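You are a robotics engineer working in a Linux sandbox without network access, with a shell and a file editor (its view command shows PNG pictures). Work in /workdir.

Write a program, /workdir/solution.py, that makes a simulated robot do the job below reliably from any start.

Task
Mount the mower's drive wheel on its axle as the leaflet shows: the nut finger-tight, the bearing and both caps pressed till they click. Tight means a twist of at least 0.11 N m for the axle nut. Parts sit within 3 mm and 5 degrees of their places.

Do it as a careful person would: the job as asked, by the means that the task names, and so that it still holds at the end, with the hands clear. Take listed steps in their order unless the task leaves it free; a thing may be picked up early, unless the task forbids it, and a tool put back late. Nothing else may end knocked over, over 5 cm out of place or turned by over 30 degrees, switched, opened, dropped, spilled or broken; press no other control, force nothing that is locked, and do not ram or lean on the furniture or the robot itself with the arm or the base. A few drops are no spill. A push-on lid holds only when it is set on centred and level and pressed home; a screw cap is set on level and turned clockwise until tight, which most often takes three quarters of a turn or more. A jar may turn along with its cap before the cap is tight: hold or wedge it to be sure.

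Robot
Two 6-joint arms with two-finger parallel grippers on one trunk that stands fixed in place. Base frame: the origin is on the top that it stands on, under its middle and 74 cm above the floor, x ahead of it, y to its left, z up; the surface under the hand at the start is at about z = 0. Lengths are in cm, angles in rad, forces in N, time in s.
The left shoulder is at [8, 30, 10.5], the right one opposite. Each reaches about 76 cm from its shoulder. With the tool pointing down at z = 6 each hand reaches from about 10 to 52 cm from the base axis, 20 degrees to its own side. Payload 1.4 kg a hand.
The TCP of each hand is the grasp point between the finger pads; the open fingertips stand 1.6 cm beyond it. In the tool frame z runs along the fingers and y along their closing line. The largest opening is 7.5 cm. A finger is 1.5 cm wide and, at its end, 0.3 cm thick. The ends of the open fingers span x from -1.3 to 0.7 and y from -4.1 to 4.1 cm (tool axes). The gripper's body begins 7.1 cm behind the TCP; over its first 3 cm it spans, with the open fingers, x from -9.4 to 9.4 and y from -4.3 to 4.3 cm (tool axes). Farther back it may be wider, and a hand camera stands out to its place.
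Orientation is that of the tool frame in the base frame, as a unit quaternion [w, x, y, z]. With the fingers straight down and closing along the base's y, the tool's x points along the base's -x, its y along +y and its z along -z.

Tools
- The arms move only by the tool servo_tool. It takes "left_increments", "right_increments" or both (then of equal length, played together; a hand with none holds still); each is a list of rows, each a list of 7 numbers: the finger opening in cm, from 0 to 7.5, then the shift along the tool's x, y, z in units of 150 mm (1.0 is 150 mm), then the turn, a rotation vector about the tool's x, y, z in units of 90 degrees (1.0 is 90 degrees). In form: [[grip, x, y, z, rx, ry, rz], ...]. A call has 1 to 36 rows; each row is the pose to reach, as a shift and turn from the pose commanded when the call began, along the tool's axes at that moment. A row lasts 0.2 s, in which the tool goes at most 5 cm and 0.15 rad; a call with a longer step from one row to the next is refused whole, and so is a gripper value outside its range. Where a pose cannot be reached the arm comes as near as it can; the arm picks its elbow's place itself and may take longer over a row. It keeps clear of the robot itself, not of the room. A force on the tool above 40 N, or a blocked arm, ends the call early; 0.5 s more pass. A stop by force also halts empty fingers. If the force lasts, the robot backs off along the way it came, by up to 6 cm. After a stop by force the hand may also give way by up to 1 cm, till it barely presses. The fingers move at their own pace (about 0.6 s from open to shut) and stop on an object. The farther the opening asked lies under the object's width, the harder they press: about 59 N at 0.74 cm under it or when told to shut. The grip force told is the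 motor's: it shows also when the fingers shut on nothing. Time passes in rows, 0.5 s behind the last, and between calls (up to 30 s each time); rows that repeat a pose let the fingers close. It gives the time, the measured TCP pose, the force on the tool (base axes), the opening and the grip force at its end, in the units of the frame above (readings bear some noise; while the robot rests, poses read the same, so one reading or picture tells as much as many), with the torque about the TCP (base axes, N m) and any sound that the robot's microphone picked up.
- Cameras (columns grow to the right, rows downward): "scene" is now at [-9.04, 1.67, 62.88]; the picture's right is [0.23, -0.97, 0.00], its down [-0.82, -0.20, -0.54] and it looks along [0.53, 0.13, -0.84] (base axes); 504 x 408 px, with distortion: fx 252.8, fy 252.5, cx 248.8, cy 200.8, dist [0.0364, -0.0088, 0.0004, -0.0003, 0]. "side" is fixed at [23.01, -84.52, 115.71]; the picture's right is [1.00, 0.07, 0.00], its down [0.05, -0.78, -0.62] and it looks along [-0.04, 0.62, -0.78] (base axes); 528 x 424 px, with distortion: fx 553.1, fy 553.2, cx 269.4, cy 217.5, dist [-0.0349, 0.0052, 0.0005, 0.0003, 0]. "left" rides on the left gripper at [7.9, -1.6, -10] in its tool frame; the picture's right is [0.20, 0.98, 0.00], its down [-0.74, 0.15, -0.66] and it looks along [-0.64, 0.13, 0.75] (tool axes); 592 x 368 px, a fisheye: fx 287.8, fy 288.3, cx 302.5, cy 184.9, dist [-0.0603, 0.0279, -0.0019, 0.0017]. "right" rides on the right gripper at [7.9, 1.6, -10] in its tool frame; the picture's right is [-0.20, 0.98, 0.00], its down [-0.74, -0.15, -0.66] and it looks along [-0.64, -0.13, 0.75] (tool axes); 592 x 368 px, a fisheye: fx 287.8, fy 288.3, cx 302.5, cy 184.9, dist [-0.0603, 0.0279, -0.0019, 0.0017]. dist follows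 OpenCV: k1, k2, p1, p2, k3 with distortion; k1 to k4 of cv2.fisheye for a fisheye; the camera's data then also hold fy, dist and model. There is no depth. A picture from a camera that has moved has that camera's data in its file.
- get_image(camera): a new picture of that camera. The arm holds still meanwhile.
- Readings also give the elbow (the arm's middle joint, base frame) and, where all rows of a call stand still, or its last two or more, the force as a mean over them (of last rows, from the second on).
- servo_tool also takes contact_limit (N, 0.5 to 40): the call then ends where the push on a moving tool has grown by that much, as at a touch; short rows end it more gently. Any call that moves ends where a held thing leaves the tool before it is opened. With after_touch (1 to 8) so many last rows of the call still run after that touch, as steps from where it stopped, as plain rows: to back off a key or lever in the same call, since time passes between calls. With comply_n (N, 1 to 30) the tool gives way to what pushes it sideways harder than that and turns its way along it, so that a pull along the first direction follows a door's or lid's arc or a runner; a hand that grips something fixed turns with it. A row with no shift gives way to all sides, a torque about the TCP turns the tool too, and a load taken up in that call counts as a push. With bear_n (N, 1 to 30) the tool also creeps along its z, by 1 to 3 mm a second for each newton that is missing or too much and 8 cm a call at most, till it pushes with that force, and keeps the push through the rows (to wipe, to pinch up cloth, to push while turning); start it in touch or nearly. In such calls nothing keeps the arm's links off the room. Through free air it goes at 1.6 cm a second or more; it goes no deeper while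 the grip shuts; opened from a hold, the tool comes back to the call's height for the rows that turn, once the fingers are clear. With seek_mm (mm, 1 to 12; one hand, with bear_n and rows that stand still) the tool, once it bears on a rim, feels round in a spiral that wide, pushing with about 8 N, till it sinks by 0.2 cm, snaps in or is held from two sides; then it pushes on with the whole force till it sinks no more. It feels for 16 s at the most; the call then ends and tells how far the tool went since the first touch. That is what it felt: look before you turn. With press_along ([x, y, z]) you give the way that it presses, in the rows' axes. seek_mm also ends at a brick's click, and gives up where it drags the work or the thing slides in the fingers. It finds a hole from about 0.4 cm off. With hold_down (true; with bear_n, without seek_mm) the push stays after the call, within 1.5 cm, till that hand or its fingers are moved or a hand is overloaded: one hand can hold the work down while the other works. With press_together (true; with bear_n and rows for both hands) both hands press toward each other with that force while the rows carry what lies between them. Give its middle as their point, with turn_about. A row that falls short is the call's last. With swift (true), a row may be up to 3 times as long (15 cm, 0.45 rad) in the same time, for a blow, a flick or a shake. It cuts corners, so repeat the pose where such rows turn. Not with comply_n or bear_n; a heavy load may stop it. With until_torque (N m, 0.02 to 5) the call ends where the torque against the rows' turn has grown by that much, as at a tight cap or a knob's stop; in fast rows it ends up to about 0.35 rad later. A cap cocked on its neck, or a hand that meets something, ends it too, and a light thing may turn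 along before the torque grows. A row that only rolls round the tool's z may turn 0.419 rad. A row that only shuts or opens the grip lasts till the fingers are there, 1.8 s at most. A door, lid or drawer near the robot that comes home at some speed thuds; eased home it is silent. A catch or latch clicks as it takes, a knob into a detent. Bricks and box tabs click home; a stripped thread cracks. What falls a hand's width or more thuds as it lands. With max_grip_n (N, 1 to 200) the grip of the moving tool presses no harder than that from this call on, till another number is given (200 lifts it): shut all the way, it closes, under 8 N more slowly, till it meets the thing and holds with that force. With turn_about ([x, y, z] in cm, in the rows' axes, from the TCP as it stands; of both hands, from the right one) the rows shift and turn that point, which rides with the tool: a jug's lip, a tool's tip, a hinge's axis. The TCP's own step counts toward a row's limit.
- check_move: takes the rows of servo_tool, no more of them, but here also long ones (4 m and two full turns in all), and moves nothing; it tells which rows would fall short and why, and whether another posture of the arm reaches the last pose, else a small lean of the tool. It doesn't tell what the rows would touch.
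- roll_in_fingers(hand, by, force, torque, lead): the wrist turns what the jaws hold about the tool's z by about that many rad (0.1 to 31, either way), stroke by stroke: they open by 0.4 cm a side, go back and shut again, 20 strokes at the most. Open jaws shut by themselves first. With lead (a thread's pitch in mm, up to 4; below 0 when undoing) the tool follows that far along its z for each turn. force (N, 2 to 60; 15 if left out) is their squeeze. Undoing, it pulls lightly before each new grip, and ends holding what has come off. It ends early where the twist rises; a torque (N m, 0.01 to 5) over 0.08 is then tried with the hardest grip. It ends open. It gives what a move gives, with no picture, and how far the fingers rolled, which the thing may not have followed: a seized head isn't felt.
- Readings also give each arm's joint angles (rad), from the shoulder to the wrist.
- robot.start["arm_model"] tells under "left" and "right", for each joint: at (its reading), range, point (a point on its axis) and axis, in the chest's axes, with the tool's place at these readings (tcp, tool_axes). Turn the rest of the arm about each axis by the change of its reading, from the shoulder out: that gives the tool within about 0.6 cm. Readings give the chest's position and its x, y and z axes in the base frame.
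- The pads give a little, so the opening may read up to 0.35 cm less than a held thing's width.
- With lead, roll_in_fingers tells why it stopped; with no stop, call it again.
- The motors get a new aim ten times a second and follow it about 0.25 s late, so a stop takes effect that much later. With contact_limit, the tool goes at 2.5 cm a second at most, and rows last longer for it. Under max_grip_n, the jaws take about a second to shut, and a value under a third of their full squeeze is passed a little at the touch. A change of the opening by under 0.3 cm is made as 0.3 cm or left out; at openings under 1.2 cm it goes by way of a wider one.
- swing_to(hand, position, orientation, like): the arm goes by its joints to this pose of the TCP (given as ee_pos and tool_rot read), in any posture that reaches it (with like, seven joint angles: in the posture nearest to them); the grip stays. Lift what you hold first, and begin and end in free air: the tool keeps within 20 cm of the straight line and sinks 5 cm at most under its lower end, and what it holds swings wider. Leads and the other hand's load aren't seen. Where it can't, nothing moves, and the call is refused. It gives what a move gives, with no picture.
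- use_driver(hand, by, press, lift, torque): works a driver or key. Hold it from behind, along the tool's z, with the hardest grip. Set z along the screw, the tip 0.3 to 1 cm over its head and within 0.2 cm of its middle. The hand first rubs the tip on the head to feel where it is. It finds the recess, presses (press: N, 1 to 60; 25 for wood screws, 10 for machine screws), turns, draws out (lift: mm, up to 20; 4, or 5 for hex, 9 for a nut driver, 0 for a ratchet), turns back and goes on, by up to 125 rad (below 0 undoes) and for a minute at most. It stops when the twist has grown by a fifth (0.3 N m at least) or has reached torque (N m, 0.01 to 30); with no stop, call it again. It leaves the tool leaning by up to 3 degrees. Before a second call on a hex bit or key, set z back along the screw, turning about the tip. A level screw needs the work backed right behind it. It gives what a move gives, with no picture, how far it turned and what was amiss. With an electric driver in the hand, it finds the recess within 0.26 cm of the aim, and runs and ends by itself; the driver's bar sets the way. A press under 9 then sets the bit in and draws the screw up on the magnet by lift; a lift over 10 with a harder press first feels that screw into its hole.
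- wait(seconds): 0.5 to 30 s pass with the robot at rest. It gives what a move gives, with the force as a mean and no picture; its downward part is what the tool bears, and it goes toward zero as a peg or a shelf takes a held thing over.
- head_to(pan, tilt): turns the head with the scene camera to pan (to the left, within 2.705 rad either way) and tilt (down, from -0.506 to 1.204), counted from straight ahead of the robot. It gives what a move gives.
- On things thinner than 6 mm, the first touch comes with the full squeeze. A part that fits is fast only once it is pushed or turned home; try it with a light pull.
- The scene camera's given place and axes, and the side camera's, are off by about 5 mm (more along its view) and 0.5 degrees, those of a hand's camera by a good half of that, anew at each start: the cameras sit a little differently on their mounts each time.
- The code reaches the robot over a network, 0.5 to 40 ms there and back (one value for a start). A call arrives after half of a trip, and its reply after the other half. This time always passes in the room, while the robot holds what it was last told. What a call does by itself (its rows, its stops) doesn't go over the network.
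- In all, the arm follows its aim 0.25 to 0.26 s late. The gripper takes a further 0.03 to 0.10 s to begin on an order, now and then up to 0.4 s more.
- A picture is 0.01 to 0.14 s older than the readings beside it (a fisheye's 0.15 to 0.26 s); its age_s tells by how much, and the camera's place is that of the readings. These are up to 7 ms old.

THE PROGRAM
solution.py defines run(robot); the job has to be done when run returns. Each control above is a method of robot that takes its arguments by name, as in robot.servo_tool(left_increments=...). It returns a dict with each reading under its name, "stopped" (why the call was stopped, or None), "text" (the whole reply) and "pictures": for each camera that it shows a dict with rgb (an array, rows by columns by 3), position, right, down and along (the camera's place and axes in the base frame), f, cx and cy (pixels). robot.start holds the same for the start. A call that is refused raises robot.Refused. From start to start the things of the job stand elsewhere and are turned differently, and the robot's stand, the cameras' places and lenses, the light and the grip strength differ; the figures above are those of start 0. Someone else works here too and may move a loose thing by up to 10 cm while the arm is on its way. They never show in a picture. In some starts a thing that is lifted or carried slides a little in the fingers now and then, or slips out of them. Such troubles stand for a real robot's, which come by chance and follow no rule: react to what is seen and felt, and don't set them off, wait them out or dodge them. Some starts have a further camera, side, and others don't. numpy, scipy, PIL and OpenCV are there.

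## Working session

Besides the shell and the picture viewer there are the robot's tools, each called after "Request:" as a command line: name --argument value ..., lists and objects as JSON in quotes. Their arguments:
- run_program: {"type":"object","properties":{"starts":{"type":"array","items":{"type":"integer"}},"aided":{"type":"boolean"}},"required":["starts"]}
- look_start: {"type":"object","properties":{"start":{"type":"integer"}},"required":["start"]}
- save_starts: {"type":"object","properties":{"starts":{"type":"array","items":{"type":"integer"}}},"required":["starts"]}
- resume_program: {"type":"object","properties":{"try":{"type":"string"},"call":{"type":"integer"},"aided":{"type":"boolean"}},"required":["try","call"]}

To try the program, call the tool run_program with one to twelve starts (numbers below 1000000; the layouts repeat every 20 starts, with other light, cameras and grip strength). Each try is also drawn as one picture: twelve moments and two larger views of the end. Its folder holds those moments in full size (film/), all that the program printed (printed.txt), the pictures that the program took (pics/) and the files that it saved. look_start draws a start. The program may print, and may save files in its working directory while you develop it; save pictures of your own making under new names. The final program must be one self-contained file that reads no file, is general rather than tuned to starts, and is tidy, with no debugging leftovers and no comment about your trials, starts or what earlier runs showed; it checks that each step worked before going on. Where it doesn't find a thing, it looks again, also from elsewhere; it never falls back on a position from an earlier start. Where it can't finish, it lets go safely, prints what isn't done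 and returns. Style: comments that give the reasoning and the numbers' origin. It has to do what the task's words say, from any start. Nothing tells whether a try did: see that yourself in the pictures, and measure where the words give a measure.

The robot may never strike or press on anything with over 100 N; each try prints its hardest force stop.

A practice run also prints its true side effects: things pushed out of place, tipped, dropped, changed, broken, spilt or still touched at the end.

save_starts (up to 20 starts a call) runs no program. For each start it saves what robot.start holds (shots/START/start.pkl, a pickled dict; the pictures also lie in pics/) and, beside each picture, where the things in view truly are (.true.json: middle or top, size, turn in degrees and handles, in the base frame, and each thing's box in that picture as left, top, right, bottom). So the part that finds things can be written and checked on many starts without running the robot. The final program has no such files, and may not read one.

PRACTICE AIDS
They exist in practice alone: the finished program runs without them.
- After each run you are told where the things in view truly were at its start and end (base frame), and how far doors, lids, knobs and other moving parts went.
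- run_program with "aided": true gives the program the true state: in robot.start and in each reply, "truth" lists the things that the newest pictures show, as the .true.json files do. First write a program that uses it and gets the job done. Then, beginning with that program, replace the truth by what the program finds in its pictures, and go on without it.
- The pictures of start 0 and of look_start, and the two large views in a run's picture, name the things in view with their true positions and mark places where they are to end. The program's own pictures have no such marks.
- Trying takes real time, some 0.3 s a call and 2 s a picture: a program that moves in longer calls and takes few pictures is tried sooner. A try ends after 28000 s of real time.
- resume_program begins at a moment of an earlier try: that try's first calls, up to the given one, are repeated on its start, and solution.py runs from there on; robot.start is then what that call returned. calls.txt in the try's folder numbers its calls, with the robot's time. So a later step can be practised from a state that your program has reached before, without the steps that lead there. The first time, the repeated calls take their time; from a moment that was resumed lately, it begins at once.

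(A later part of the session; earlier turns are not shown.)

```bash
cd /workdir && wc -l src/*.py && cat src/a_geometry.py src/b_things.py
```

```text
  266 src/a_geometry.py
  158 src/b_things.py
  298 src/c_arm.py
   90 src/d_room.py
  205 src/e_finding.py
  325 src/f_bench.py
  501 src/g_job.py
 1843 total
"""Mounts the mower's drive wheel as the leaflet shows.

The order is: dust shield, pinion gear, pinion cap, wheel, bearing, axle nut, hub cap.

The head camera finds the base and the parts by their colour and maps what else stands on the
bench. The arms' readings are millimetres and degrees off, so each arm is first calibrated on the
base with its own camera, and every grip and every seat is then measured close up by fitting an
edge model of the part to the picture. The arm nearer to the axle mounts; the other one hands over
what lies out of its reach by way of the bench. A step counts as done only when the part is seen on
its seat and, where it should, has clicked or come tight; otherwise it is taken up again.
"""
import re
from functools import partial
from itertools import chain

import cv2
import numpy as np
from scipy.ndimage import distance_transform_edt
from scipy.optimize import least_squares
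from scipy.spatial.transform import Rotation

# ---------------------------------------------------------------- poses (4 x 4 matrices, cm)

UP = np.array([0., 0., 1.])
inv = np.linalg.inv
norm = np.linalg.norm
rad = np.radians


class Trouble(Exception):
    """A step did not work; the text says what was seen."""


def frame(shift=(0, 0, 0), turn=(0, 0, 0)):
    """Pose from a shift and a rotation vector; both may be stacked."""
    shift, turn = np.broadcast_arrays(np.asarray(shift, float), np.asarray(turn, float))
    T = np.zeros(shift.shape[:-1] + (4, 4))
    T[..., :3, :3] = Rotation.from_rotvec(turn.reshape(-1, 3).copy()).as_matrix().reshape(shift.shape + (3,))
    T[..., :3, 3] = shift
    T[..., 3, 3] = 1
    return T


def twist(T):
    """Shift and rotation vector of a pose: the inverse of frame()."""
    turn = Rotation.from_matrix(T[..., :3, :3].reshape(-1, 3, 3)).as_rotvec()
    return np.concatenate([T[..., :3, 3], turn.reshape(T.shape[:-2] + (3,))], -1)


def nudge(x):
    return frame(x[..., :3], x[..., 3:])


def put(T, points):
    """Points carried by a pose (or by each of a stack of poses)."""
    return points @ T[..., :3, :3].swapaxes(-1, -2) + T[..., None, :3, 3]


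def flat(x, y, yaw=0., z=0.):
    return frame((x, y, z), yaw * UP)


def raised(T, height):
    return frame(np.multiply.outer(height, UP)) @ T


def spun(T, angles):
    return T @ frame(turn=np.multiply.outer(angles, UP))


def yaw_of(T):
    return np.arctan2(T[..., 1, 0], T[..., 0, 0])


def wrap(angle):
    return (angle + np.pi) % (2 * np.pi) - np.pi


def ring(radius, z, count=16):
    a = np.arange(count) * 2 * np.pi / count
    return np.c_[radius * np.cos(a), radius * np.sin(a), np.full(count, z)]


def box(xs, ys, zs):
    return np.array([(x, y, z) for x in xs for y in ys for z in zs], float)


# ---------------------------------------------------------------- cameras

class Camera:
    """One picture with its lens and the pose it was taken from."""

    def __init__(self, picture):
        self.rgb = picture['rgb'].astype(np.float32)
        self.pose = frame(picture['position'], Rotation.from_matrix(
            np.array([picture['right'], picture['down'], picture['along']]).T).as_rotvec())
        self.focal = np.array([picture['f'], picture.get('fy', picture['f'])])
        self.centre = np.array([picture['cx'], picture['cy']])
        self.dist = np.array(picture['dist'])
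        self.fisheye = picture['model'] == 'fisheye'
        self.hidden = np.zeros(self.rgb.shape[:2], np.uint8)

    def project(self, points):
        X = (points - self.pose[:3, 3]) @ self.pose[:3, :3]
        k = self.dist
        if self.fisheye:
            r = np.hypot(X[..., 0], X[..., 1]) + 1e-9
            t = np.minimum(np.arctan2(r, X[..., 2]), 1.5)
            xy = X[..., :2] * (t * np.polyval([*k[::-1], 1], t * t) / r)[..., None]
        else:
            x, y = np.moveaxis((X[..., :2] / np.maximum(X[..., 2:], 1e-3)).clip(-9, 9), -1, 0)
            r2 = np.minimum(x * x + y * y, 4)
            d = np.polyval([k[4], k[1], k[0], 1], r2)
            xy = np.stack([x * d + 2 * k[2] * x * y + k[3] * (r2 + 2 * x * x),
                           y * d + k[2] * (r2 + 2 * y * y) + 2 * k[3] * x * y], -1)
        return xy * self.focal + self.centre

    def eye(self, T):
        """Where the camera is, in the frame of a thing."""
        return (inv(T) @ self.pose)[:3, 3]

    def cover(self, bodies):
        """The pixels that convex bodies (lists of points) cover."""
        mask = np.zeros_like(self.hidden)
        for points in bodies:
            way = points - self.pose[:3, 3]
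            ahead = way @ self.pose[:3, 2] > .2 * norm(way, axis=1)
            if ahead.any():
                cv2.fillConvexPoly(mask, cv2.convexHull(self.project(points[ahead]).round().astype(np.int32)), 1)
        return mask

    def hide(self, bodies):
        self.hidden |= self.cover(bodies)

    def sees(self, uv):
        rows, columns = self.hidden.shape
        u, v = np.moveaxis(uv.round().astype(int), -1, 0)
        inside = (u > 3) & (u < columns - 4) & (v > 3) & (v < rows - 4)
        if self.fisheye:                     # the lens's circle ends 60 degrees off its axis
            inside &= norm((uv - self.centre) / self.focal, axis=-1) < 0.97
        return inside & (self.hidden[v.clip(0, rows - 1), u.clip(0, columns - 1)] == 0)


def sample(image, uv, how=cv2.INTER_LINEAR):
    uv = uv.astype(np.float32)
    return cv2.remap(image, uv[..., 0], uv[..., 1], how, borderMode=cv2.BORDER_REPLICATE)


# ---------------------------------------------------------------- edge models
# A model is a table of edge points: place, tangent, outward direction, and the colour by which
# the inside outshines the outside (all zero: any change of colour counts).

LIGHT = np.full(3, 1 / 3)
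DARK = -LIGHT
RED = np.array([1, -.7, -.3])
ORANGE = np.array([1., 0, -1])
BRASS = np.array([.2, .8, -1])
GREY = np.array([-1., 0, 1])
ANY = np.zeros(3)


def arc(radius, z, colour, count, middle=0., half=np.pi, at=(0, 0)):
    a = middle + half * (2 * (np.arange(count) + .5) / count - 1)
    out = np.c_[np.cos(a), np.sin(a), 0 * a]
    return np.c_[radius * out + (*at, z), np.cross(UP, out), out, np.tile(colour, (count, 1))]


def edge(a, b, out, colour, count):
    a, b = np.array(a, float), np.array(b, float)
    points = a + np.outer((np.arange(count) + .5) / count, b - a)
    return np.c_[points, np.tile(np.r_[(b - a) / norm(b - a), out, colour], (count, 1))]


def flanks(radius, z0, z1, eye, colour, count, at=(0, 0)):
    """The two sides of an upright cylinder as seen from the eye."""
    way = eye[:2] - at
    half = np.arccos(min(radius / norm(way), .99))
    sides = []
    for a in np.arctan2(way[1], way[0]) + np.array([-half, half]):
        out = np.array([np.cos(a), np.sin(a), 0])
        sides.append(edge(radius * out + (*at, z0), radius * out + (*at, z1), out, colour, count))
    return np.concatenate(sides)


def near(radius, z, eye, colour, count, half=1.3):
    return arc(radius, z, colour, count, np.arctan2(eye[1], eye[0]), half)


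def far(radius, z, eye, colour, count, half=1.4):
    return near(radius, z, -eye, colour, count, half)


def image_edges(cam, T, model):
    """Pixel, unit tangent and outward unit normal of each model point."""
    uv = cam.project(put(T, model[:, :3]))
    along = cam.project(put(T, model[:, :3] + .01 * model[:, 3:6])) - uv
    out = cam.project(put(T, model[:, :3] + .01 * model[:, 6:9])) - uv
    along /= norm(along, axis=1, keepdims=True) + 1e-12
    normal = np.c_[along[:, 1], -along[:, 0]]
    return uv, along, normal * np.sign((normal * out).sum(1, keepdims=True))


def contrast(step, colour):
    """How strongly a step in colour (last axis) speaks for edges of these colours."""
    return np.where(colour.any(-1), (step * colour).sum(-1), norm(step, axis=-1) / 1.7)


def measure(cam, T, model, reach):
    """Finds each model edge within `reach` pixels, to a fraction of a pixel."""
    uv, along, normal = image_edges(cam, T, model)
    s = np.arange(-reach - 1, reach + 1.01, .5)
    line = uv[:, None] + s[:, None] * normal[:, None]
    profile = sum(sample(cam.rgb, line + k * along[:, None], cv2.INTER_CUBIC) for k in (-.8, 0, .8)) / 3
    step = contrast(profile[:, :-2] - profile[:, 2:], model[:, None, 9:])
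    mid = step[:, 1:-1]
    peaks = np.where((mid >= step[:, :-2]) & (mid >= step[:, 2:]), mid * np.exp(-.5 * (s[2:-2] / reach) ** 2), -1)
    best, each = peaks.argmax(1), np.arange(len(model))
    a, b, c = (step[each, best + k] for k in range(3))
    offset = s[best + 2] + .25 * (a - c) / np.minimum(a - 2 * b + c, -1e-6)
    seen = cam.sees(uv)
    return uv + offset[:, None] * normal, normal, seen, seen & (peaks.max(1) > 0) & (b > 2), b


def strengths(cam, T, model, shifts, blur):
    """The mean edge strength (0 to 1) under a model, for each of many shifts (base frame)."""
    smooth = cv2.GaussianBlur(cam.rgb, (0, 0), blur)
    _, _, normal = image_edges(cam, T, model)
    uv = cam.project(put(T, model[:, :3]) + shifts[:, None])
    step = sample(smooth, uv - .5 * normal) - sample(smooth, uv + .5 * normal)
    return (np.tanh(contrast(step, model[:, 9:]) / 5) * cam.sees(uv)).mean(1)


def scan(cam, T, model, shifts, blur=1.2):
    """The best of these shifts: its strength and the pose."""
    score = strengths(cam, T, model, shifts, blur)
    return score.max(), frame(shifts[score.argmax()]) @ T


def lattice(reach, step, heights=(0.,)):
    a = np.arange(-reach, reach + 1e-6, step)
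    return np.stack(np.meshgrid(a, a, heights), -1).reshape(-1, 3)


class Fit:
    """A model laid on a picture. `spread` says how far each of the six coordinates may give."""

    def __init__(self, cam, edges, T, spread, reaches=(4, 3, 2, 1.5)):
        x, stiffness = np.zeros(6), np.diag(1 / np.asarray(spread, float) ** 2)
        steps = nudge(1e-4 * np.r_[np.zeros((1, 6)), np.eye(6)])
        for reach in reaches:
            model = edges(cam.eye(T @ nudge(x)))
            found, normal, seen, good, strength = measure(cam, T @ nudge(x), model, reach)
            for _ in range(3):
                self.pose = T @ nudge(x)
                misses = ((cam.project(put(self.pose @ steps, model[:, :3])) - found) * normal).sum(-1)
                miss, slope = misses[0], (misses[1:] - misses[0]).T / 1e-4
                # Edges are good to half a pixel; those that miss by more count less and less.
                weight = good / (1 + (3 * miss / reach) ** 2) / .5
                self.slope, self.miss = slope * weight[:, None], miss * weight
                x = x - np.linalg.solve(self.slope.T @ self.slope + stiffness,
                                        self.slope.T @ self.miss + stiffness @ x)
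        self.agree = good & (np.abs(miss) < .8)
        self.seen = seen.mean()
        self.share = self.agree.sum() / max(seen.sum(), 1)
        self.merit = (self.agree * np.tanh(strength / 8) - .3 * seen).sum()        # to compare different models
        self.points = put(self.pose, model[:, :3])  # DBG


# ---------------------------------------------------------------- the things of the job
# All sizes were measured from pictures of the parts. Each thing's frame stands on its underside,
# on its axis; the base's x runs from the axle to the drive shaft.

BOARD_TOP = 1.8
ARM_TOP = BOARD_TOP + .48            # the red arm that carries axle and shaft
AXLE_TOP = BOARD_TOP + 6.72
THREAD = 1.22                        # its length; under it the axle is thicker
SHAFT_TOP = BOARD_TOP + 2.59
SHAFT_X = 5.0
BOARD_X, BOARD_Y = (-3.994, 8.354), (-12.948, 9.382)


def base_edges(eye):
    (x0, x1), (y0, y1), z, shaft = BOARD_X, BOARD_Y, BOARD_TOP, (SHAFT_X, 0)
    rows = [edge((x0, y0, z), (x0, y1, z), (-1, 0, 0), LIGHT, 30), edge((x1, y0, z), (x1, y1, z), (1, 0, 0), LIGHT, 30),
            edge((x0, y0, z), (x1, y0, z), (0, -1, 0), LIGHT, 16), edge((x0, y1, z), (x1, y1, z), (0, 1, 0), LIGHT, 16),
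            arc(2.0, ARM_TOP, RED, 20, np.pi, np.pi / 2), arc(2.4, ARM_TOP, RED, 20, 0, np.pi / 2, shaft),
            flanks(.6, ARM_TOP + .5, AXLE_TOP - 1.6, eye, ANY, 8), axle_tip_edges(eye),
            flanks(.58, ARM_TOP + .3, SHAFT_TOP - .3, eye, ANY, 5, shaft)]
    rows += [arc(.394, z + .07, (-1, 0, .6), 12, at=(x, y)) for x in (-2.91, 7.27) for y in (-11.87, 8.304)]
    # The lever's detent holes lie on a circle round the shaft.
    rows += [arc(.323, z, DARK, 12, at=(SHAFT_X + 8.6 * np.cos(a), 8.6 * np.sin(a)))
             for a in rad([-73.9, -83.9, -111.9, -121.9, -131.9])]
    return np.concatenate(rows)


def axle_tip_edges(eye):
    return np.concatenate([arc(.4, AXLE_TOP, ANY, 16), flanks(.5, AXLE_TOP - .9, AXLE_TOP - .3, eye, ANY, 3)])


SIDE_HOLE = arc(.665, .2, LIGHT - GREY, 16, at=(SHAFT_X, 0))        # the shield's, for the drive shaft


def shield_edges(eye):
    return np.concatenate([arc(7.2, .2, GREY + DARK, 60), SIDE_HOLE, arc(.652, 1.59, DARK, 14),
                           near(1.21, 1.59, eye, LIGHT, 16), near(1.21, .2, eye, DARK, 16)])


def gear_edges(eye):
    rows = [arc(.6, 1.4, DARK, 16)]
    for a in np.arange(13) * 2 * np.pi / 13:
        out, side = np.array([np.cos(a), np.sin(a), 0]), np.array([-np.sin(a), np.cos(a), 0])
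        rows += [edge(1.15 * out + s * .192 * side + 1.4 * UP, 1.45 * out + s * .125 * side + 1.4 * UP, s * side, ANY, 2)
                 for s in (-1, 1)]
        rows.append(arc(1.5, 1.4, ANY, 1, a))
    return np.concatenate(rows)


def pinion_cap_edges(eye):
    return np.concatenate([far(.935, .87, eye, ORANGE, 16), near(.935, 0, eye, ORANGE, 16, 1.4),
                           flanks(.935, .2, .7, eye, ORANGE, 3)])


def wheel_edges(eye):
    return np.concatenate([arc(7.272, 4.1, LIGHT, 48), far(6.848, 4.07, eye, DARK, 30, 2.), arc(2.095, 4.27, ANY, 24),
                           arc(1.44, 4.28, DARK, 20), far(.642, 3.38, eye, DARK, 10, 1.5), near(2.49, 3.31, eye, ANY, 12),
                           near(2.54, 2.86, eye, ANY, 12), near(2.108, 3.39, eye, ANY, 12)])


def bearing_edges(eye):
    return np.concatenate([far(1.61, 1.14, eye, ANY, 24, 1.7), near(1.61, 1.08, eye, ANY, 16), arc(1.194, 1.2, DARK, 24),
                           arc(.86, 1.2, LIGHT, 20), arc(.64, 1.2, ANY, 16), near(1.39, 0, eye, ANY, 10, 1.)])


def nut_edges(eye):
    rows = [arc(.535, 1.2, ANY, 14), near(1.12, .15, eye, BRASS, 16, 1.7)]
    for a in np.arange(6) * np.pi / 3:
        out, side = np.array([np.cos(a), np.sin(a), 0]), np.array([-np.sin(a), np.cos(a), 0])
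        middle = .848 * out + 1.15 * UP
        rows.append(edge(middle - .39 * side, middle + .39 * side, out, ANY, 3))
    return np.concatenate(rows)


def hub_cap_edges(eye):
    return np.concatenate([far(2.495, 2.66, eye, RED, 24), near(2.495, 0, eye, RED, 24, 1.4),
                           flanks(2.495, .4, 2.2, eye, RED, 8)])


class Part:
    def __init__(self, name, edges, shape, repeat, width, tips, seat, entry, x=0.):
        self.name, self.edges = name, edges
        self.upright, self.tumbled, self.slant = self, False, np.eye(4)      # see Fallen
        self.shape = shape                   # stacked cylinders: (radius, from z, to z)
        self.repeat = repeat                 # turn after which it looks the same (0: round)
        self.width, self.tips = width, tips  # width where it is gripped, height of the fingertips there
        self.opening = min(7.5, width + 2.2)
        self.seat = seat                     # height of its underside when mounted
        self.place = frame((x, 0, seat))     # ... and its pose on the base
        self.entry = entry - seat            # how far over its seat it begins to slide on
        self.radius, self.height = max(s[0] for s in shape), max(s[2] for s in shape)
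        self.clearance = self.height - tips + .7                             # how far up from the grip the fingertips clear it

    def bodies(self, T, margin=0.):
        return [put(T, np.r_[ring(r + margin, z0, 24), ring(r + margin, z1, 24)]) for r, z0, z1 in self.shape]


class Wheel(Part):
    def bodies(self, T, margin=0.):
        """Its face lies 1.5 cm under hub and rim. The rim comes in pieces, as bodies are convex."""
        inner, outer = ring(6.8, 4.4 + margin, 24), ring(9.9 + margin, 4.4 + margin, 24)
        rim = [np.r_[inner[[i - 1, i]], outer[[i - 1, i]], outer[[i - 1, i]] * (1, 1, 0)] for i in range(24)]
        return super().bodies(T, margin) + [put(T, piece) for piece in rim]


SHIELD = Part('dust shield', shield_edges, [(7.2, 0, .2), (1.21, .2, 1.6)], 2 * np.pi, 2.42, .45, ARM_TOP, AXLE_TOP)
GEAR = Part('pinion gear', gear_edges, [(1.5, 0, 1.4)], 2 * np.pi / 13, 2.6, .35, 2.58, SHAFT_TOP, SHAFT_X)
PINION_CAP = Part('pinion cap', pinion_cap_edges, [(.95, 0, 1.)], 0, 1.9, .25, 4.0, SHAFT_TOP, SHAFT_X)
WHEEL = Wheel('drive wheel', wheel_edges, [(9.9, 0, 2.86), (2.6, 2.86, 4.4)], 0, 4.2, 3.68, 2.7, AXLE_TOP - 1.17)
BEARING = Part('wheel bearing', bearing_edges, [(1.39, 0, 1.), (1.6, 1., 1.2)], 0, 3.1, .6, 6.1, AXLE_TOP)
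NUT = Part('axle nut', nut_edges, [(1.1, 0, .2), (.88, .2, 1.2)], np.pi / 3, 1.65, .58, 7.37, AXLE_TOP)
HUB_CAP = Part('hub cap', hub_cap_edges, [(2.5, 0, 2.9)], 0, 5.0, 1.2, 6.1, 6.97)
PARTS = [SHIELD, GEAR, PINION_CAP, WHEEL, BEARING, NUT, HUB_CAP]      # in the leaflet's order

# ---------------------------------------------------------------- the gripper (tool frame)

TIP = 1.55                           # the fingertips stand this far beyond the TCP
# Cuts through a finger: z, least x, greatest x, thickness outward from its pad.
FINGER_CUTS = [(TIP, -.6, .65, .3), (-1.3, -3.3, .65, .8), (-3.6, -5.6, .7, 1.75), (-6.5, -9.6, .7, 3.9)]
FINGER_COLOUR = np.array([-1., -.1, .4])


def finger_edges(opening):
    rows = []
    for s in (-1, 1):
        def at(x, y, z):
            return x, s * (opening / 2 + y), z
        rows += [edge(at(.6, .295, 1.3), at(.6, .634, -.6), (0, s, 0), FINGER_COLOUR, 10),
                 edge(at(.6, .788, -1.3), at(.6, 1.742, -3.6), (0, s, 0), FINGER_COLOUR, 12),
                 edge(at(-.65, -.042, 1.3), at(-3.4, .113, -1.5), (0, -s, 0), FINGER_COLOUR, 14),
                 edge(at(.5, 0, TIP), at(-.3, 0, TIP), (0, -s, 0), FINGER_COLOUR, 5),
                 edge(at(.6, .06, 1.512), at(.6, .2, 1.512), UP, FINGER_COLOUR, 3)]
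    return np.concatenate(rows)


def slab(cut0, cut1, step):
    """Points on the sides of a body between two rectangles (z, x0, x1, y0, y1)."""
    points = []
    for z, x0, x1, y0, y1 in np.linspace(cut0, cut1, 2 + int(abs(cut1[0] - cut0[0]) / step)):
        xs, ys = (np.linspace(a, b, 2 + int(abs(b - a) / step)) for a, b in ((x0, x1), (y0, y1)))
        points += [(x, y, z) for x in xs for y in (y0, y1)] + [(x, y, z) for x in (x0, x1) for y in ys[1:-1]]
    return np.array(points)


def finger_bodies(opening, margin=0.):
    bodies = []
    for s in (-1, 1):
        cuts = [(z + margin, x0 - margin, x1 + margin, s * (opening / 2 - margin), s * (opening / 2 + y + margin))
                for z, x0, x1, y in FINGER_CUTS]
        bodies += [slab(a, b, 1.1) for a, b in zip(cuts, cuts[1:])]
    return bodies


PALM = slab((-7., -9.6, 1., -5.5, 5.5), (-10., -9.6, 1., -5.5, 5.5), 2.5)
WRIST = np.r_[slab((-7.1, 1., 9.4, -4.3, 4.3), (-10., 1., 9.4, -4.3, 4.3), 3.1),      # with the camera
              slab((-14., -8.4, 0., -4., 4.), (-24., -8.4, 0., -4., 4.), 5.1)]
```

```bash
cd /workdir && cat src/c_arm.py src/d_room.py
```

```text
# ---------------------------------------------------------------- an arm

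DOWN = frame(turn=(0, np.pi, 0))     # fingers down, the hand camera on the robot's side
JOINTS = [0, 1, 3, 4, 5, 6]          # the third of the seven readings is no joint
ROW_UNITS = np.array([15.] * 3 + [np.pi / 2] * 3)
MOUNTS = {'left': frame((7.84, -1.635, -10.09), (-.5987, -.487, 1.3041)),
          'right': frame((7.84, 1.635, -10.09), (-.5139, -.632, 1.6901))}
GAINS = np.array([8000.] * 3 + [1000.] * 3)      # N cm for each rad that a joint trails its command
# How the real arm differs from its readings, as its camera measures it: six joint offsets, the sag of
# shoulder and wrist, the place (as the head camera has it) and tilt of its foot, the camera's seat on its mount.
ERROR_MEAN = np.r_[[0.] * 6, rad([.44, .78]), [0.] * 3, rad([0, -.9, 0]), [0.] * 6]
ERROR_SPREAD = np.r_[[rad(2.5)] * 6, rad([.2, .25]), 1.5, 1., .15, rad([.3, .3, .01]), .25, .2, .33, [rad(.3)] * 3]
SAG, FOOT, MOUNT = slice(6, 8), slice(8, 14), slice(14, 20)
# What that model leaves unexplained in one picture.
VIEW_SPREAD = np.r_[[.04] * 3, [rad(.12)] * 3]


class Place:
    """Where a thing rests: x, y, yaw, and a z that takes up the arm's error there. `spread` is the trust in the first guess."""

    def __init__(self, x, y, yaw=0., z=0., spread=(1., 1., .2, .15)):
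        self.guess, self.spread = np.array([x, y, yaw, z], float), np.array(spread)
        self.at = self.guess.copy()

    @property
    def pose(self):
        return flat(*self.at)


class Arm:
    """Moves by true poses: what the camera has seen corrects what the motors read."""

    def __init__(self, job, side, start):
        self.job, self.side = job, side
        model, chest = start['arm_model'][side], np.array(start['chest position'])
        self.rest, self.range = np.array(model['at'])[JOINTS], np.array(model['range'])[JOINTS]
        self.range[2, 0] = .35                       # the elbow is straight at 0.24, where the arm cannot be steered
        self.points, self.axes = np.array(model['point'])[JOINTS] + chest, np.array(model['axis'])[JOINTS]
        self.axes /= norm(self.axes, axis=1, keepdims=True)
        self.screws = np.zeros((6, 4, 4))
        self.screws[:, :3, :3] = np.cross(np.eye(3), self.axes[:, None])
        self.screws[:, :3, 3] = np.cross(self.points, self.axes)
        self.tool = frame(chest + model['tcp'], Rotation.from_matrix(np.transpose(model['tool_axes'])).as_rotvec())
        self.foot = self.points[0, :2]
        self.error, self.views = ERROR_MEAN.copy(), []
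        self.grip = 7.5
        self.load, self.hold = None, None            # the part in the fingers and its pose in the tool frame
        self.aim = self.angles                       # joint angles of the commanded pose
        self.lag = np.zeros(6)                       # how far the command must lead for the joints to arrive

    # ---- readings

    def read(self, key):
        return self.job.reply[f'{self.side}_{key}']

    @property
    def reading(self):
        return frame(self.read('ee_pos'), Rotation.from_quat(np.roll(self.read('tool_rot'), -1)).as_rotvec())

    @property
    def angles(self):
        """Joint angles that fit the tool's place, which is read more finely than the joints."""
        return self.inverse(self.reading, np.array(self.read('joint angles'))[JOINTS], 3)[0]

    @property
    def pose(self):
        return self.true_pose(self.angles)

    @property
    def holds(self):
        """Whether the opening fits the part in the fingers; the pads give by up to 0.35 cm."""
        return self.load is not None and -.45 < self.read('opening') - self.load.width < .15

    # ---- kinematics

    def links(self, q):
        a = (q - self.rest)[..., None, None]
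        T = np.eye(4) + np.sin(a) * self.screws + (1 - np.cos(a)) * (self.screws @ self.screws)
        for i in range(1, 6):
            T[..., i, :, :] = T[..., i - 1, :, :] @ T[..., i, :, :]
        return T

    def forward(self, q):
        return self.links(q)[..., 5, :, :] @ self.tool

    def slope(self, links):
        """How the tool shifts and turns with each joint."""
        axes = (links[..., :3, :3] @ self.axes[..., None])[..., 0]
        points = put(links, self.points[:, None])[..., 0, :]
        return np.concatenate([np.cross(axes, (links[..., 5:, :, :] @ self.tool)[..., :3, 3] - points), axes], -1)

    def inverse(self, T, q, rounds=20):
        """Damped Newton steps; gives the angles and by how many cm they miss the pose."""
        q = np.broadcast_to(q, T.shape[:-2] + (6,)).copy()
        for _ in range(rounds):
            links = self.links(q)
            now = links[..., 5, :, :] @ self.tool
            miss = np.concatenate([T[..., :3, 3] - now[..., :3, 3], 20 * twist(T @ inv(now))[..., 3:]], -1)
            if np.abs(miss).max(initial=0) < 1e-3:
                break
            slope = self.slope(links) * np.repeat([1, 20], 3)
            step = np.linalg.solve(slope @ slope.swapaxes(-1, -2) + .3 * np.eye(6), slope @ miss[..., None])[..., 0]
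            q += step / np.maximum(1, np.abs(step).max(-1, keepdims=True) / .4)
            q[..., 2] = q[..., 2].clip(.1, 2.75)     # keep the elbow up and bent
        return q, norm(miss, axis=-1)

    def offsets(self, q, error):
        offsets = np.broadcast_to(error[:6], q.shape).copy()
        offsets[..., [1, 3]] += error[SAG] * np.sin(np.cumsum(q[..., 1:4], -1)[..., ::2])      # by each link's slant
        return offsets

    def true_pose(self, q, error=None):
        error = self.error if error is None else error
        foot = flat(*self.foot)
        return foot @ nudge(error[FOOT]) @ inv(foot) @ self.forward(q + self.offsets(q, error))

    def reach(self, T):
        """Angles that bring the real tool to these poses, and the room (rad) left to the joints' ends."""
        foot = flat(*self.foot)
        T = foot @ inv(nudge(self.error[FOOT])) @ inv(foot) @ T
        wrist = put(T, np.array([[-4.4, 0, -16.5]]))[..., 0, :]          # where the last two axes cross
        bearing = self.bearing(wrist)
        q = np.broadcast_to([0, .6, 1.5, .9, np.pi / 2, 0], T.shape[:-2] + (6,)).copy()
        q[..., 0] = bearing * self.axes[0, 2]
        q[..., 5] = wrap(yaw_of(T @ DOWN) - bearing) * np.sign(self.axes[5, 2])
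        q, miss = self.inverse(T, q)
        q = q - self.offsets(q - self.error[:6], self.error)
        room = np.minimum(q - self.range[:, 0], self.range[:, 1] - q).min(-1)
        return q, np.where(miss < .02, room, -1.)

    def roll(self, T):
        """The last joint's angle at these poses, counterclockwise from above."""
        return self.reach(T)[0][..., 5] * np.sign(self.axes[5, 2])

    def allowed(self, T):
        """Whether the robot's own guard, which keeps the arm off its body, lets the tool come down to a pose."""
        over, there = self.reach(raised(T, np.array([5., -.3])))[0]
        return 'body' not in self.job.call('check_move', **self.rows(np.r_[np.linspace(self.aim, over, 7)[1:], [there]]))['text']

    def bodies(self, margin=0.):
        """Convex bodies that hold the arm as it stands: foot, upper arm, forearm, wrist and hand."""
        q = self.angles
        joints = put(self.links(q + self.offsets(q, self.error)), self.points[:, None])[:, 0]
        ball = np.concatenate([ring(np.cos(a), np.sin(a), 10) for a in rad([-75, -40, 0, 40, 75])])
        ends = [(joints[0] - 4 * UP, 4.8), (joints[1], 4.5), (.45 * joints[1] + .55 * joints[2], 3.4), (joints[2], 6.2),
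                (joints[3], 4.), (joints[5], 4.5)]
        limbs = [np.r_[a + (r + margin) * ball, b + (s + margin) * ball] for (a, r), (b, s) in zip(ends, ends[1:])]
        return limbs + [put(self.pose, body) for body in finger_bodies(self.grip, margin) + [PALM, WRIST]]

    def bearing(self, points):
        return np.arctan2(points[..., 1] - self.foot[1], points[..., 0] - self.foot[0])

    # ---- pictures and calibration

    def look(self):
        """A picture from the hand, placed as truly as is known, with the gripper masked out."""
        cam = Camera(self.job.call('get_image', camera=self.side)['pictures'][self.side])
        cam.angles = self.inverse(cam.pose @ inv(MOUNTS[self.side]), self.angles, 3)[0]
        cam.opening = self.read('opening')
        self.job.record(self, cam)  # DBG
        return self.placed(cam)

    def camera_pose(self, q):
        return self.true_pose(q) @ MOUNTS[self.side] @ nudge(self.error[MOUNT])

    def placed(self, cam):
        cam.tool = self.true_pose(cam.angles)
        cam.pose = self.camera_pose(cam.angles)
        cam.hidden[:] = 0
        cam.hide(put(cam.tool, body) for body in finger_bodies(cam.opening, .1) + [PALM])
        return cam

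    def learn(self, cam, fit, place):
        """Keeps what a fit says about a thing's pose before the camera (place None: the fingers)."""
        u, s, vt = np.linalg.svd(fit.slope, full_matrices=False)
        slope, miss = s[:, None] * vt, u.T @ fit.miss
        soften = inv(np.linalg.cholesky(np.eye(6) + slope @ np.diag(VIEW_SPREAD ** 2) @ slope.T))
        self.views.append((cam.angles, place, inv(fit.pose) @ cam.pose, soften @ slope, soften @ miss))
        del self.views[12:-24]                       # the first, spread-out views and the newest ones stay

    def calibrate(self):
        """The arm's errors and the things' places that best explain all its pictures."""
        angles, owners, seen, slopes, misses = zip(*self.views)
        angles, seen, slopes, misses = map(np.array, (angles, seen, slopes, misses))
        places = list(dict.fromkeys(p for p in owners if p))
        index = np.array([places.index(p) if p else 0 for p in owners])
        fingers = np.array([p is None for p in owners])[:, None, None]
        n = len(ERROR_MEAN)
        guess = np.concatenate([ERROR_MEAN] + [p.guess for p in places])
        spread = np.concatenate([ERROR_SPREAD] + [p.spread for p in places])

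        def residuals(x):
            tools = self.true_pose(angles, x[:n])
            at = x[n:].reshape(-1, 4)
            things = np.where(fingers, tools, frame(at[:, [0, 1, 3]], at[:, [2]] * UP)[index])
            off = twist(seen @ inv(tools @ MOUNTS[self.side] @ nudge(x[MOUNT])) @ things)
            return np.r_[((slopes @ off[..., None])[..., 0] + misses).ravel(), (x - guess) / spread]

        start = np.concatenate([self.error] + [p.at for p in places])
        result = least_squares(residuals, start, x_scale=spread, loss='soft_l1', f_scale=2.5, max_nfev=12)
        self.error = result.x[:n]
        for place, at in zip(places, result.x[n:].reshape(-1, 4)):
            place.at = at
        self.job.log('calibrate', self.side, np.round(norm(result.fun[:6 * len(angles)].reshape(-1, 6), axis=1), 1)[-12:], 'dq', np.round(np.degrees(self.error[:8]), 2), 'foot', np.round(self.error[8:11], 2), np.round(np.degrees(self.error[11:13]), 2), 'mount', np.round(self.error[14:17], 2), 'last', np.round(places[index[-1]].at, 3))  # DBG

    # ---- motion

    def rows(self, path):
        steps = twist(inv(self.forward(self.aim)) @ self.forward(path)) / ROW_UNITS
        return {self.side + '_increments': np.c_[np.full(len(path), self.grip), steps].tolist()}

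    def send(self, path, rest=0, **options):
        """Commands a list of joint angles, one row each."""
        path = np.clip(np.r_[path, [path[-1]] * rest] if rest else path, self.range[:, 0] + .005, self.range[:, 1] - .005)
        for first in range(0, len(path), 22):        # 22 rows turn by less than half a circle
            piece = path[first:first + 22]
            reply = self.job.call('servo_tool', **self.rows(piece), **options)
            self.aim = piece[-1]
            if reply['stopped']:
                self.aim = self.angles
                raise Trouble(f"the {self.side} arm was stopped: {reply['stopped']}")
            short = reply.get(f'{self.side} hand out of reach, approached as far as the arm can', '')
            if str(len(piece)) in re.findall(r'\d+', short.partition('(')[0]):
                # The robot would count on from a pose that it does not tell, so it is sent to where it is.
                self.aim = self.angles
                self.job.call('swing_to', hand=self.side, position=self.read('ee_pos'), orientation=self.read('tool_rot'),
                              like=self.read('joint angles'))
                raise Trouble(f'the {self.side} arm fell short: {short}')

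    def follow(self, corners, speed=3., turn=.12, rest=0, **options):
        """Runs through these joint angles at up to `speed` cm and `turn` rad a row, easing in and out."""
        corners = np.r_[[self.aim], np.reshape(corners, (-1, 6)) + self.lag]
        path = np.concatenate([np.linspace(a, b, 12, endpoint=False) for a, b in zip(corners, corners[1:])] + [corners[-1:]])
        poses = self.forward(path)
        steps = twist(inv(poses[:-1]) @ poses[1:])
        rows = np.maximum(norm(steps[:, :3], axis=1) / speed, norm(steps[:, 3:], axis=1) / turn)
        length = np.r_[0, np.cumsum(rows + 1e-9)]
        count = int(np.ceil(length[-1])) + (2 if length[-1] > 1 else 0)
        pace = np.minimum(1, np.minimum(np.arange(count) + 1, count - np.arange(count)) * .4)
        when = np.cumsum(pace) / pace.sum() * length[-1]
        self.send(np.stack([np.interp(when, length, column) for column in path.T], 1), rest, **options)

    def line(self, goal, speed=1.5, rest=0, **options):
        """A straight move of the tool."""
        start = self.wanted
        way = twist(inv(start) @ goal)
        count = 1 + int(norm(way[:3]) + 10 * norm(way[3:]))
        q, room = self.reach(start @ nudge(np.linspace(0, way, count + 1)[1:]))
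        if room.min() < -.03:
            raise Trouble(f'the {self.side} arm cannot reach {goal[:3, 3].round(1)}')
        self.follow(q, speed, rest=rest, **options)

    def settle(self, goal, tolerance, tries=5):
        """Comes to rest exactly at a pose.

        Friction leaves each joint up to 0.015 rad short, so the command is led on by what is
        still missing, until the tool is within `tolerance` sideways."""
        q = self.reach(goal)[0]
        self.line(goal, .7, rest=1)
        for _ in range(tries):
            miss = twist(inv(self.pose) @ goal)
            if norm((goal[:3, :3] @ miss[:3]) * [1, 1, .6]) < tolerance and norm(miss[3:]) < rad(1):
                break
            self.steer(q, .8)
            self.follow([q], rest=1)
        self.job.log('  settled', _, np.round(twist(inv(self.pose) @ goal) * [1, 1, 1, 57.3, 57.3, 57.3], 2), 'lag', np.round(self.lag * 1e3, 1))  # DBG
        if norm((self.pose - goal)[:3, 3]) > 4.5 * tolerance:
            raise Trouble(f'something keeps the {self.side} hand from {goal[:3, 3].round(1)}')

    def steer(self, q, share):
        self.lag = self.lag + (share * (q - self.angles)).clip(-.025, .025)

    def bear(self, force):
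        """Presses straight down on what the tool touches.

        The wrist is far softer than the shoulder, so a command that merely lies lower would also
        tip the tool and push it sideways. Here each joint is led by its own share of the torque."""
        q = self.angles
        self.lag = -force * self.slope(self.links(q))[:, 2] / GAINS
        self.follow([q], .6, rest=2)

    @property
    def wanted(self):
        """The pose that the arm was last sent to."""
        return self.true_pose(self.aim - self.lag)

    def lift(self, rise):
        """Up from where the tool really is; at the end of its reach the arm is drawn in as well."""
        pose, self.lag = self.pose, np.zeros(6)
        inward = -flat(0, 0, self.bearing(pose[:3, 3]))[:3, 0]
        goals = frame(rise * (UP + np.outer([0, .3, .6, 1, 2], inward))) @ pose
        self.line(goals[(self.reach(goals)[1] > -.02).argmax()], 1., rest=2)

    def fingers(self, opening, **options):
        self.grip = float(np.clip(opening, 0, 7.5))
        self.send(np.array([self.aim] * 3), **options)


# ---------------------------------------------------------------- room to move

CELL = .25
MAP_CORNER, MAP_SHAPE = np.array([-30., -95.]), (480, 760)


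def cells(points):
    i, j = np.moveaxis(((points[..., :2] - MAP_CORNER) / CELL).round().astype(int), -1, 0)
    return i.clip(0, MAP_SHAPE[0] - 1), j.clip(0, MAP_SHAPE[1] - 1)


def relief(bodies):
    """The height map of convex bodies."""
    heights = np.zeros(MAP_SHAPE, np.float32)
    for points in sorted(bodies, key=lambda points: points[:, 2].max()):
        outline = cv2.convexHull(np.transpose(cells(points)[::-1]).astype(np.int32))
        cv2.fillConvexPoly(heights, outline, float(points[:, 2].max()))
    return heights


def swollen(heights, margin):
    """The same things, wider and higher by a margin; the bare bench stays as it is."""
    size = 2 * int(round(margin / CELL)) + 1
    wide = cv2.dilate(heights, cv2.getStructuringElement(cv2.MORPH_ELLIPSE, (size, size)))
    return np.where(wide > 0, wide + margin, 0)


def overlap(heights, poses, points):
    """How deep (cm) the points reach into the height map, for each pose."""
    P = put(poses, points)
    return (heights[cells(P)] - P[..., 2]).max(-1).clip(0, 8)


def hand_points(opening, load=None, hold=None):
    bodies = finger_bodies(opening) + [PALM, WRIST]
    if load:
        bodies += [put(hold, ring(r * share, z0, 6 + int(4 * r))) for r, z0, _ in load.shape for share in (.5, .75, 1)]
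    return np.concatenate(bodies)


def grasp_pose(tips, yaw, lean=0.):
    """The tool in a part's frame: fingertips astride its axis at this height, tipped about the closing line."""
    yaw, lean = np.broadcast_arrays(yaw, lean)
    tips = frame(np.multiply.outer(tips + .65 * np.abs(np.sin(lean)), UP), np.multiply.outer(yaw, UP))
    return tips @ frame(turn=np.multiply.outer(lean, [0, -1, 0])) @ DOWN @ frame(-TIP * UP)


def leaned(T, bearing, lean):
    """The tool tipped so that its fingers point away from the arm's foot."""
    axis = np.stack([np.sin(bearing), -np.cos(bearing), 0 * bearing], -1)
    T = np.broadcast_to(T, np.shape(lean) + (4, 4))
    return frame(T[..., :3, 3], axis * np.asarray(lean)[..., None]) @ frame(-T[..., :3, 3]) @ T


def travel(arm, goal, heights):
    """To a pose in free air, by the route that best keeps clear: up, drawn in, round, out and down."""
    first, (last, room) = arm.aim - arm.lag, arm.reach(goal)
    if room < 0:
        raise Trouble(f'the {arm.side} arm cannot reach {goal[:3, 3].round(1)}')
    levels, radii, leans = np.meshgrid([0, 8, 12, 15.5, 19, 24], [99, 42, 34, 27, 21], rad([0, 8, 16, 25, 40, 55]), indexing='ij')
    vias = []
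    for end in (arm.true_pose(first), goal):
        way = end[:2, 3] - arm.foot
        shift = np.concatenate([np.minimum(radii / norm(way) - 1, 0)[..., None] * way, (levels - end[2, 3]).clip(0)[..., None]], -1)
        q, room = arm.reach(leaned(frame(shift) @ end, arm.bearing(end[:3, 3]), leans))
        least = (room > .03).argmax(-1)[..., None]               # the least lean that reaches it
        vias.append(np.take_along_axis(q, least[..., None], -2)[(room > .03).any(-1), 0])
    points = hand_points(arm.grip, arm.load, arm.hold)
    maps = [(swollen(heights, margin), weight) for margin, weight in ((.25, 60), (1.5, 8), (3., .7))]

    def cost(a, b, count):
        poses = arm.true_pose(np.linspace(*np.broadcast_arrays(a, b), count))
        length = norm(np.diff(poses[..., :3, 3], axis=0), axis=-1).sum(0) + 4 * norm(a - b, axis=-1)
        low = (1.5 - put(poses, points)[..., 2].min(-1)).clip(0)
        return length * (1 + (20 * low + sum(w * overlap(m, poses, points) for m, w in maps)).mean(0))

    out, back = cost(first, vias[0], 10), cost(vias[1], last, 10)
    routes = [(cost(first, last, 40), [last])]
    for i in np.argsort(out)[:14]:
        across = out[i] + cost(vias[0][i], vias[1], 20) + back
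        routes.append((across.min(), [vias[0][i], vias[1][across.argmin()], last]))
    price, route = min(routes, key=lambda r: r[0])
    arm.job.log('  travel', arm.side, round(price), [np.round(arm.true_pose(q)[:3, 3], 1).tolist() for q in route])  # DBG
    arm.lag = np.zeros(6)
    arm.follow(route, 2.5 if arm.load else 3.5, rest=2)
    if norm((arm.pose - goal)[:3, 3]) > 4:
        arm.aim = arm.angles
        raise Trouble(f'the {arm.side} arm fell short of {goal[:3, 3].round(1)}')
```

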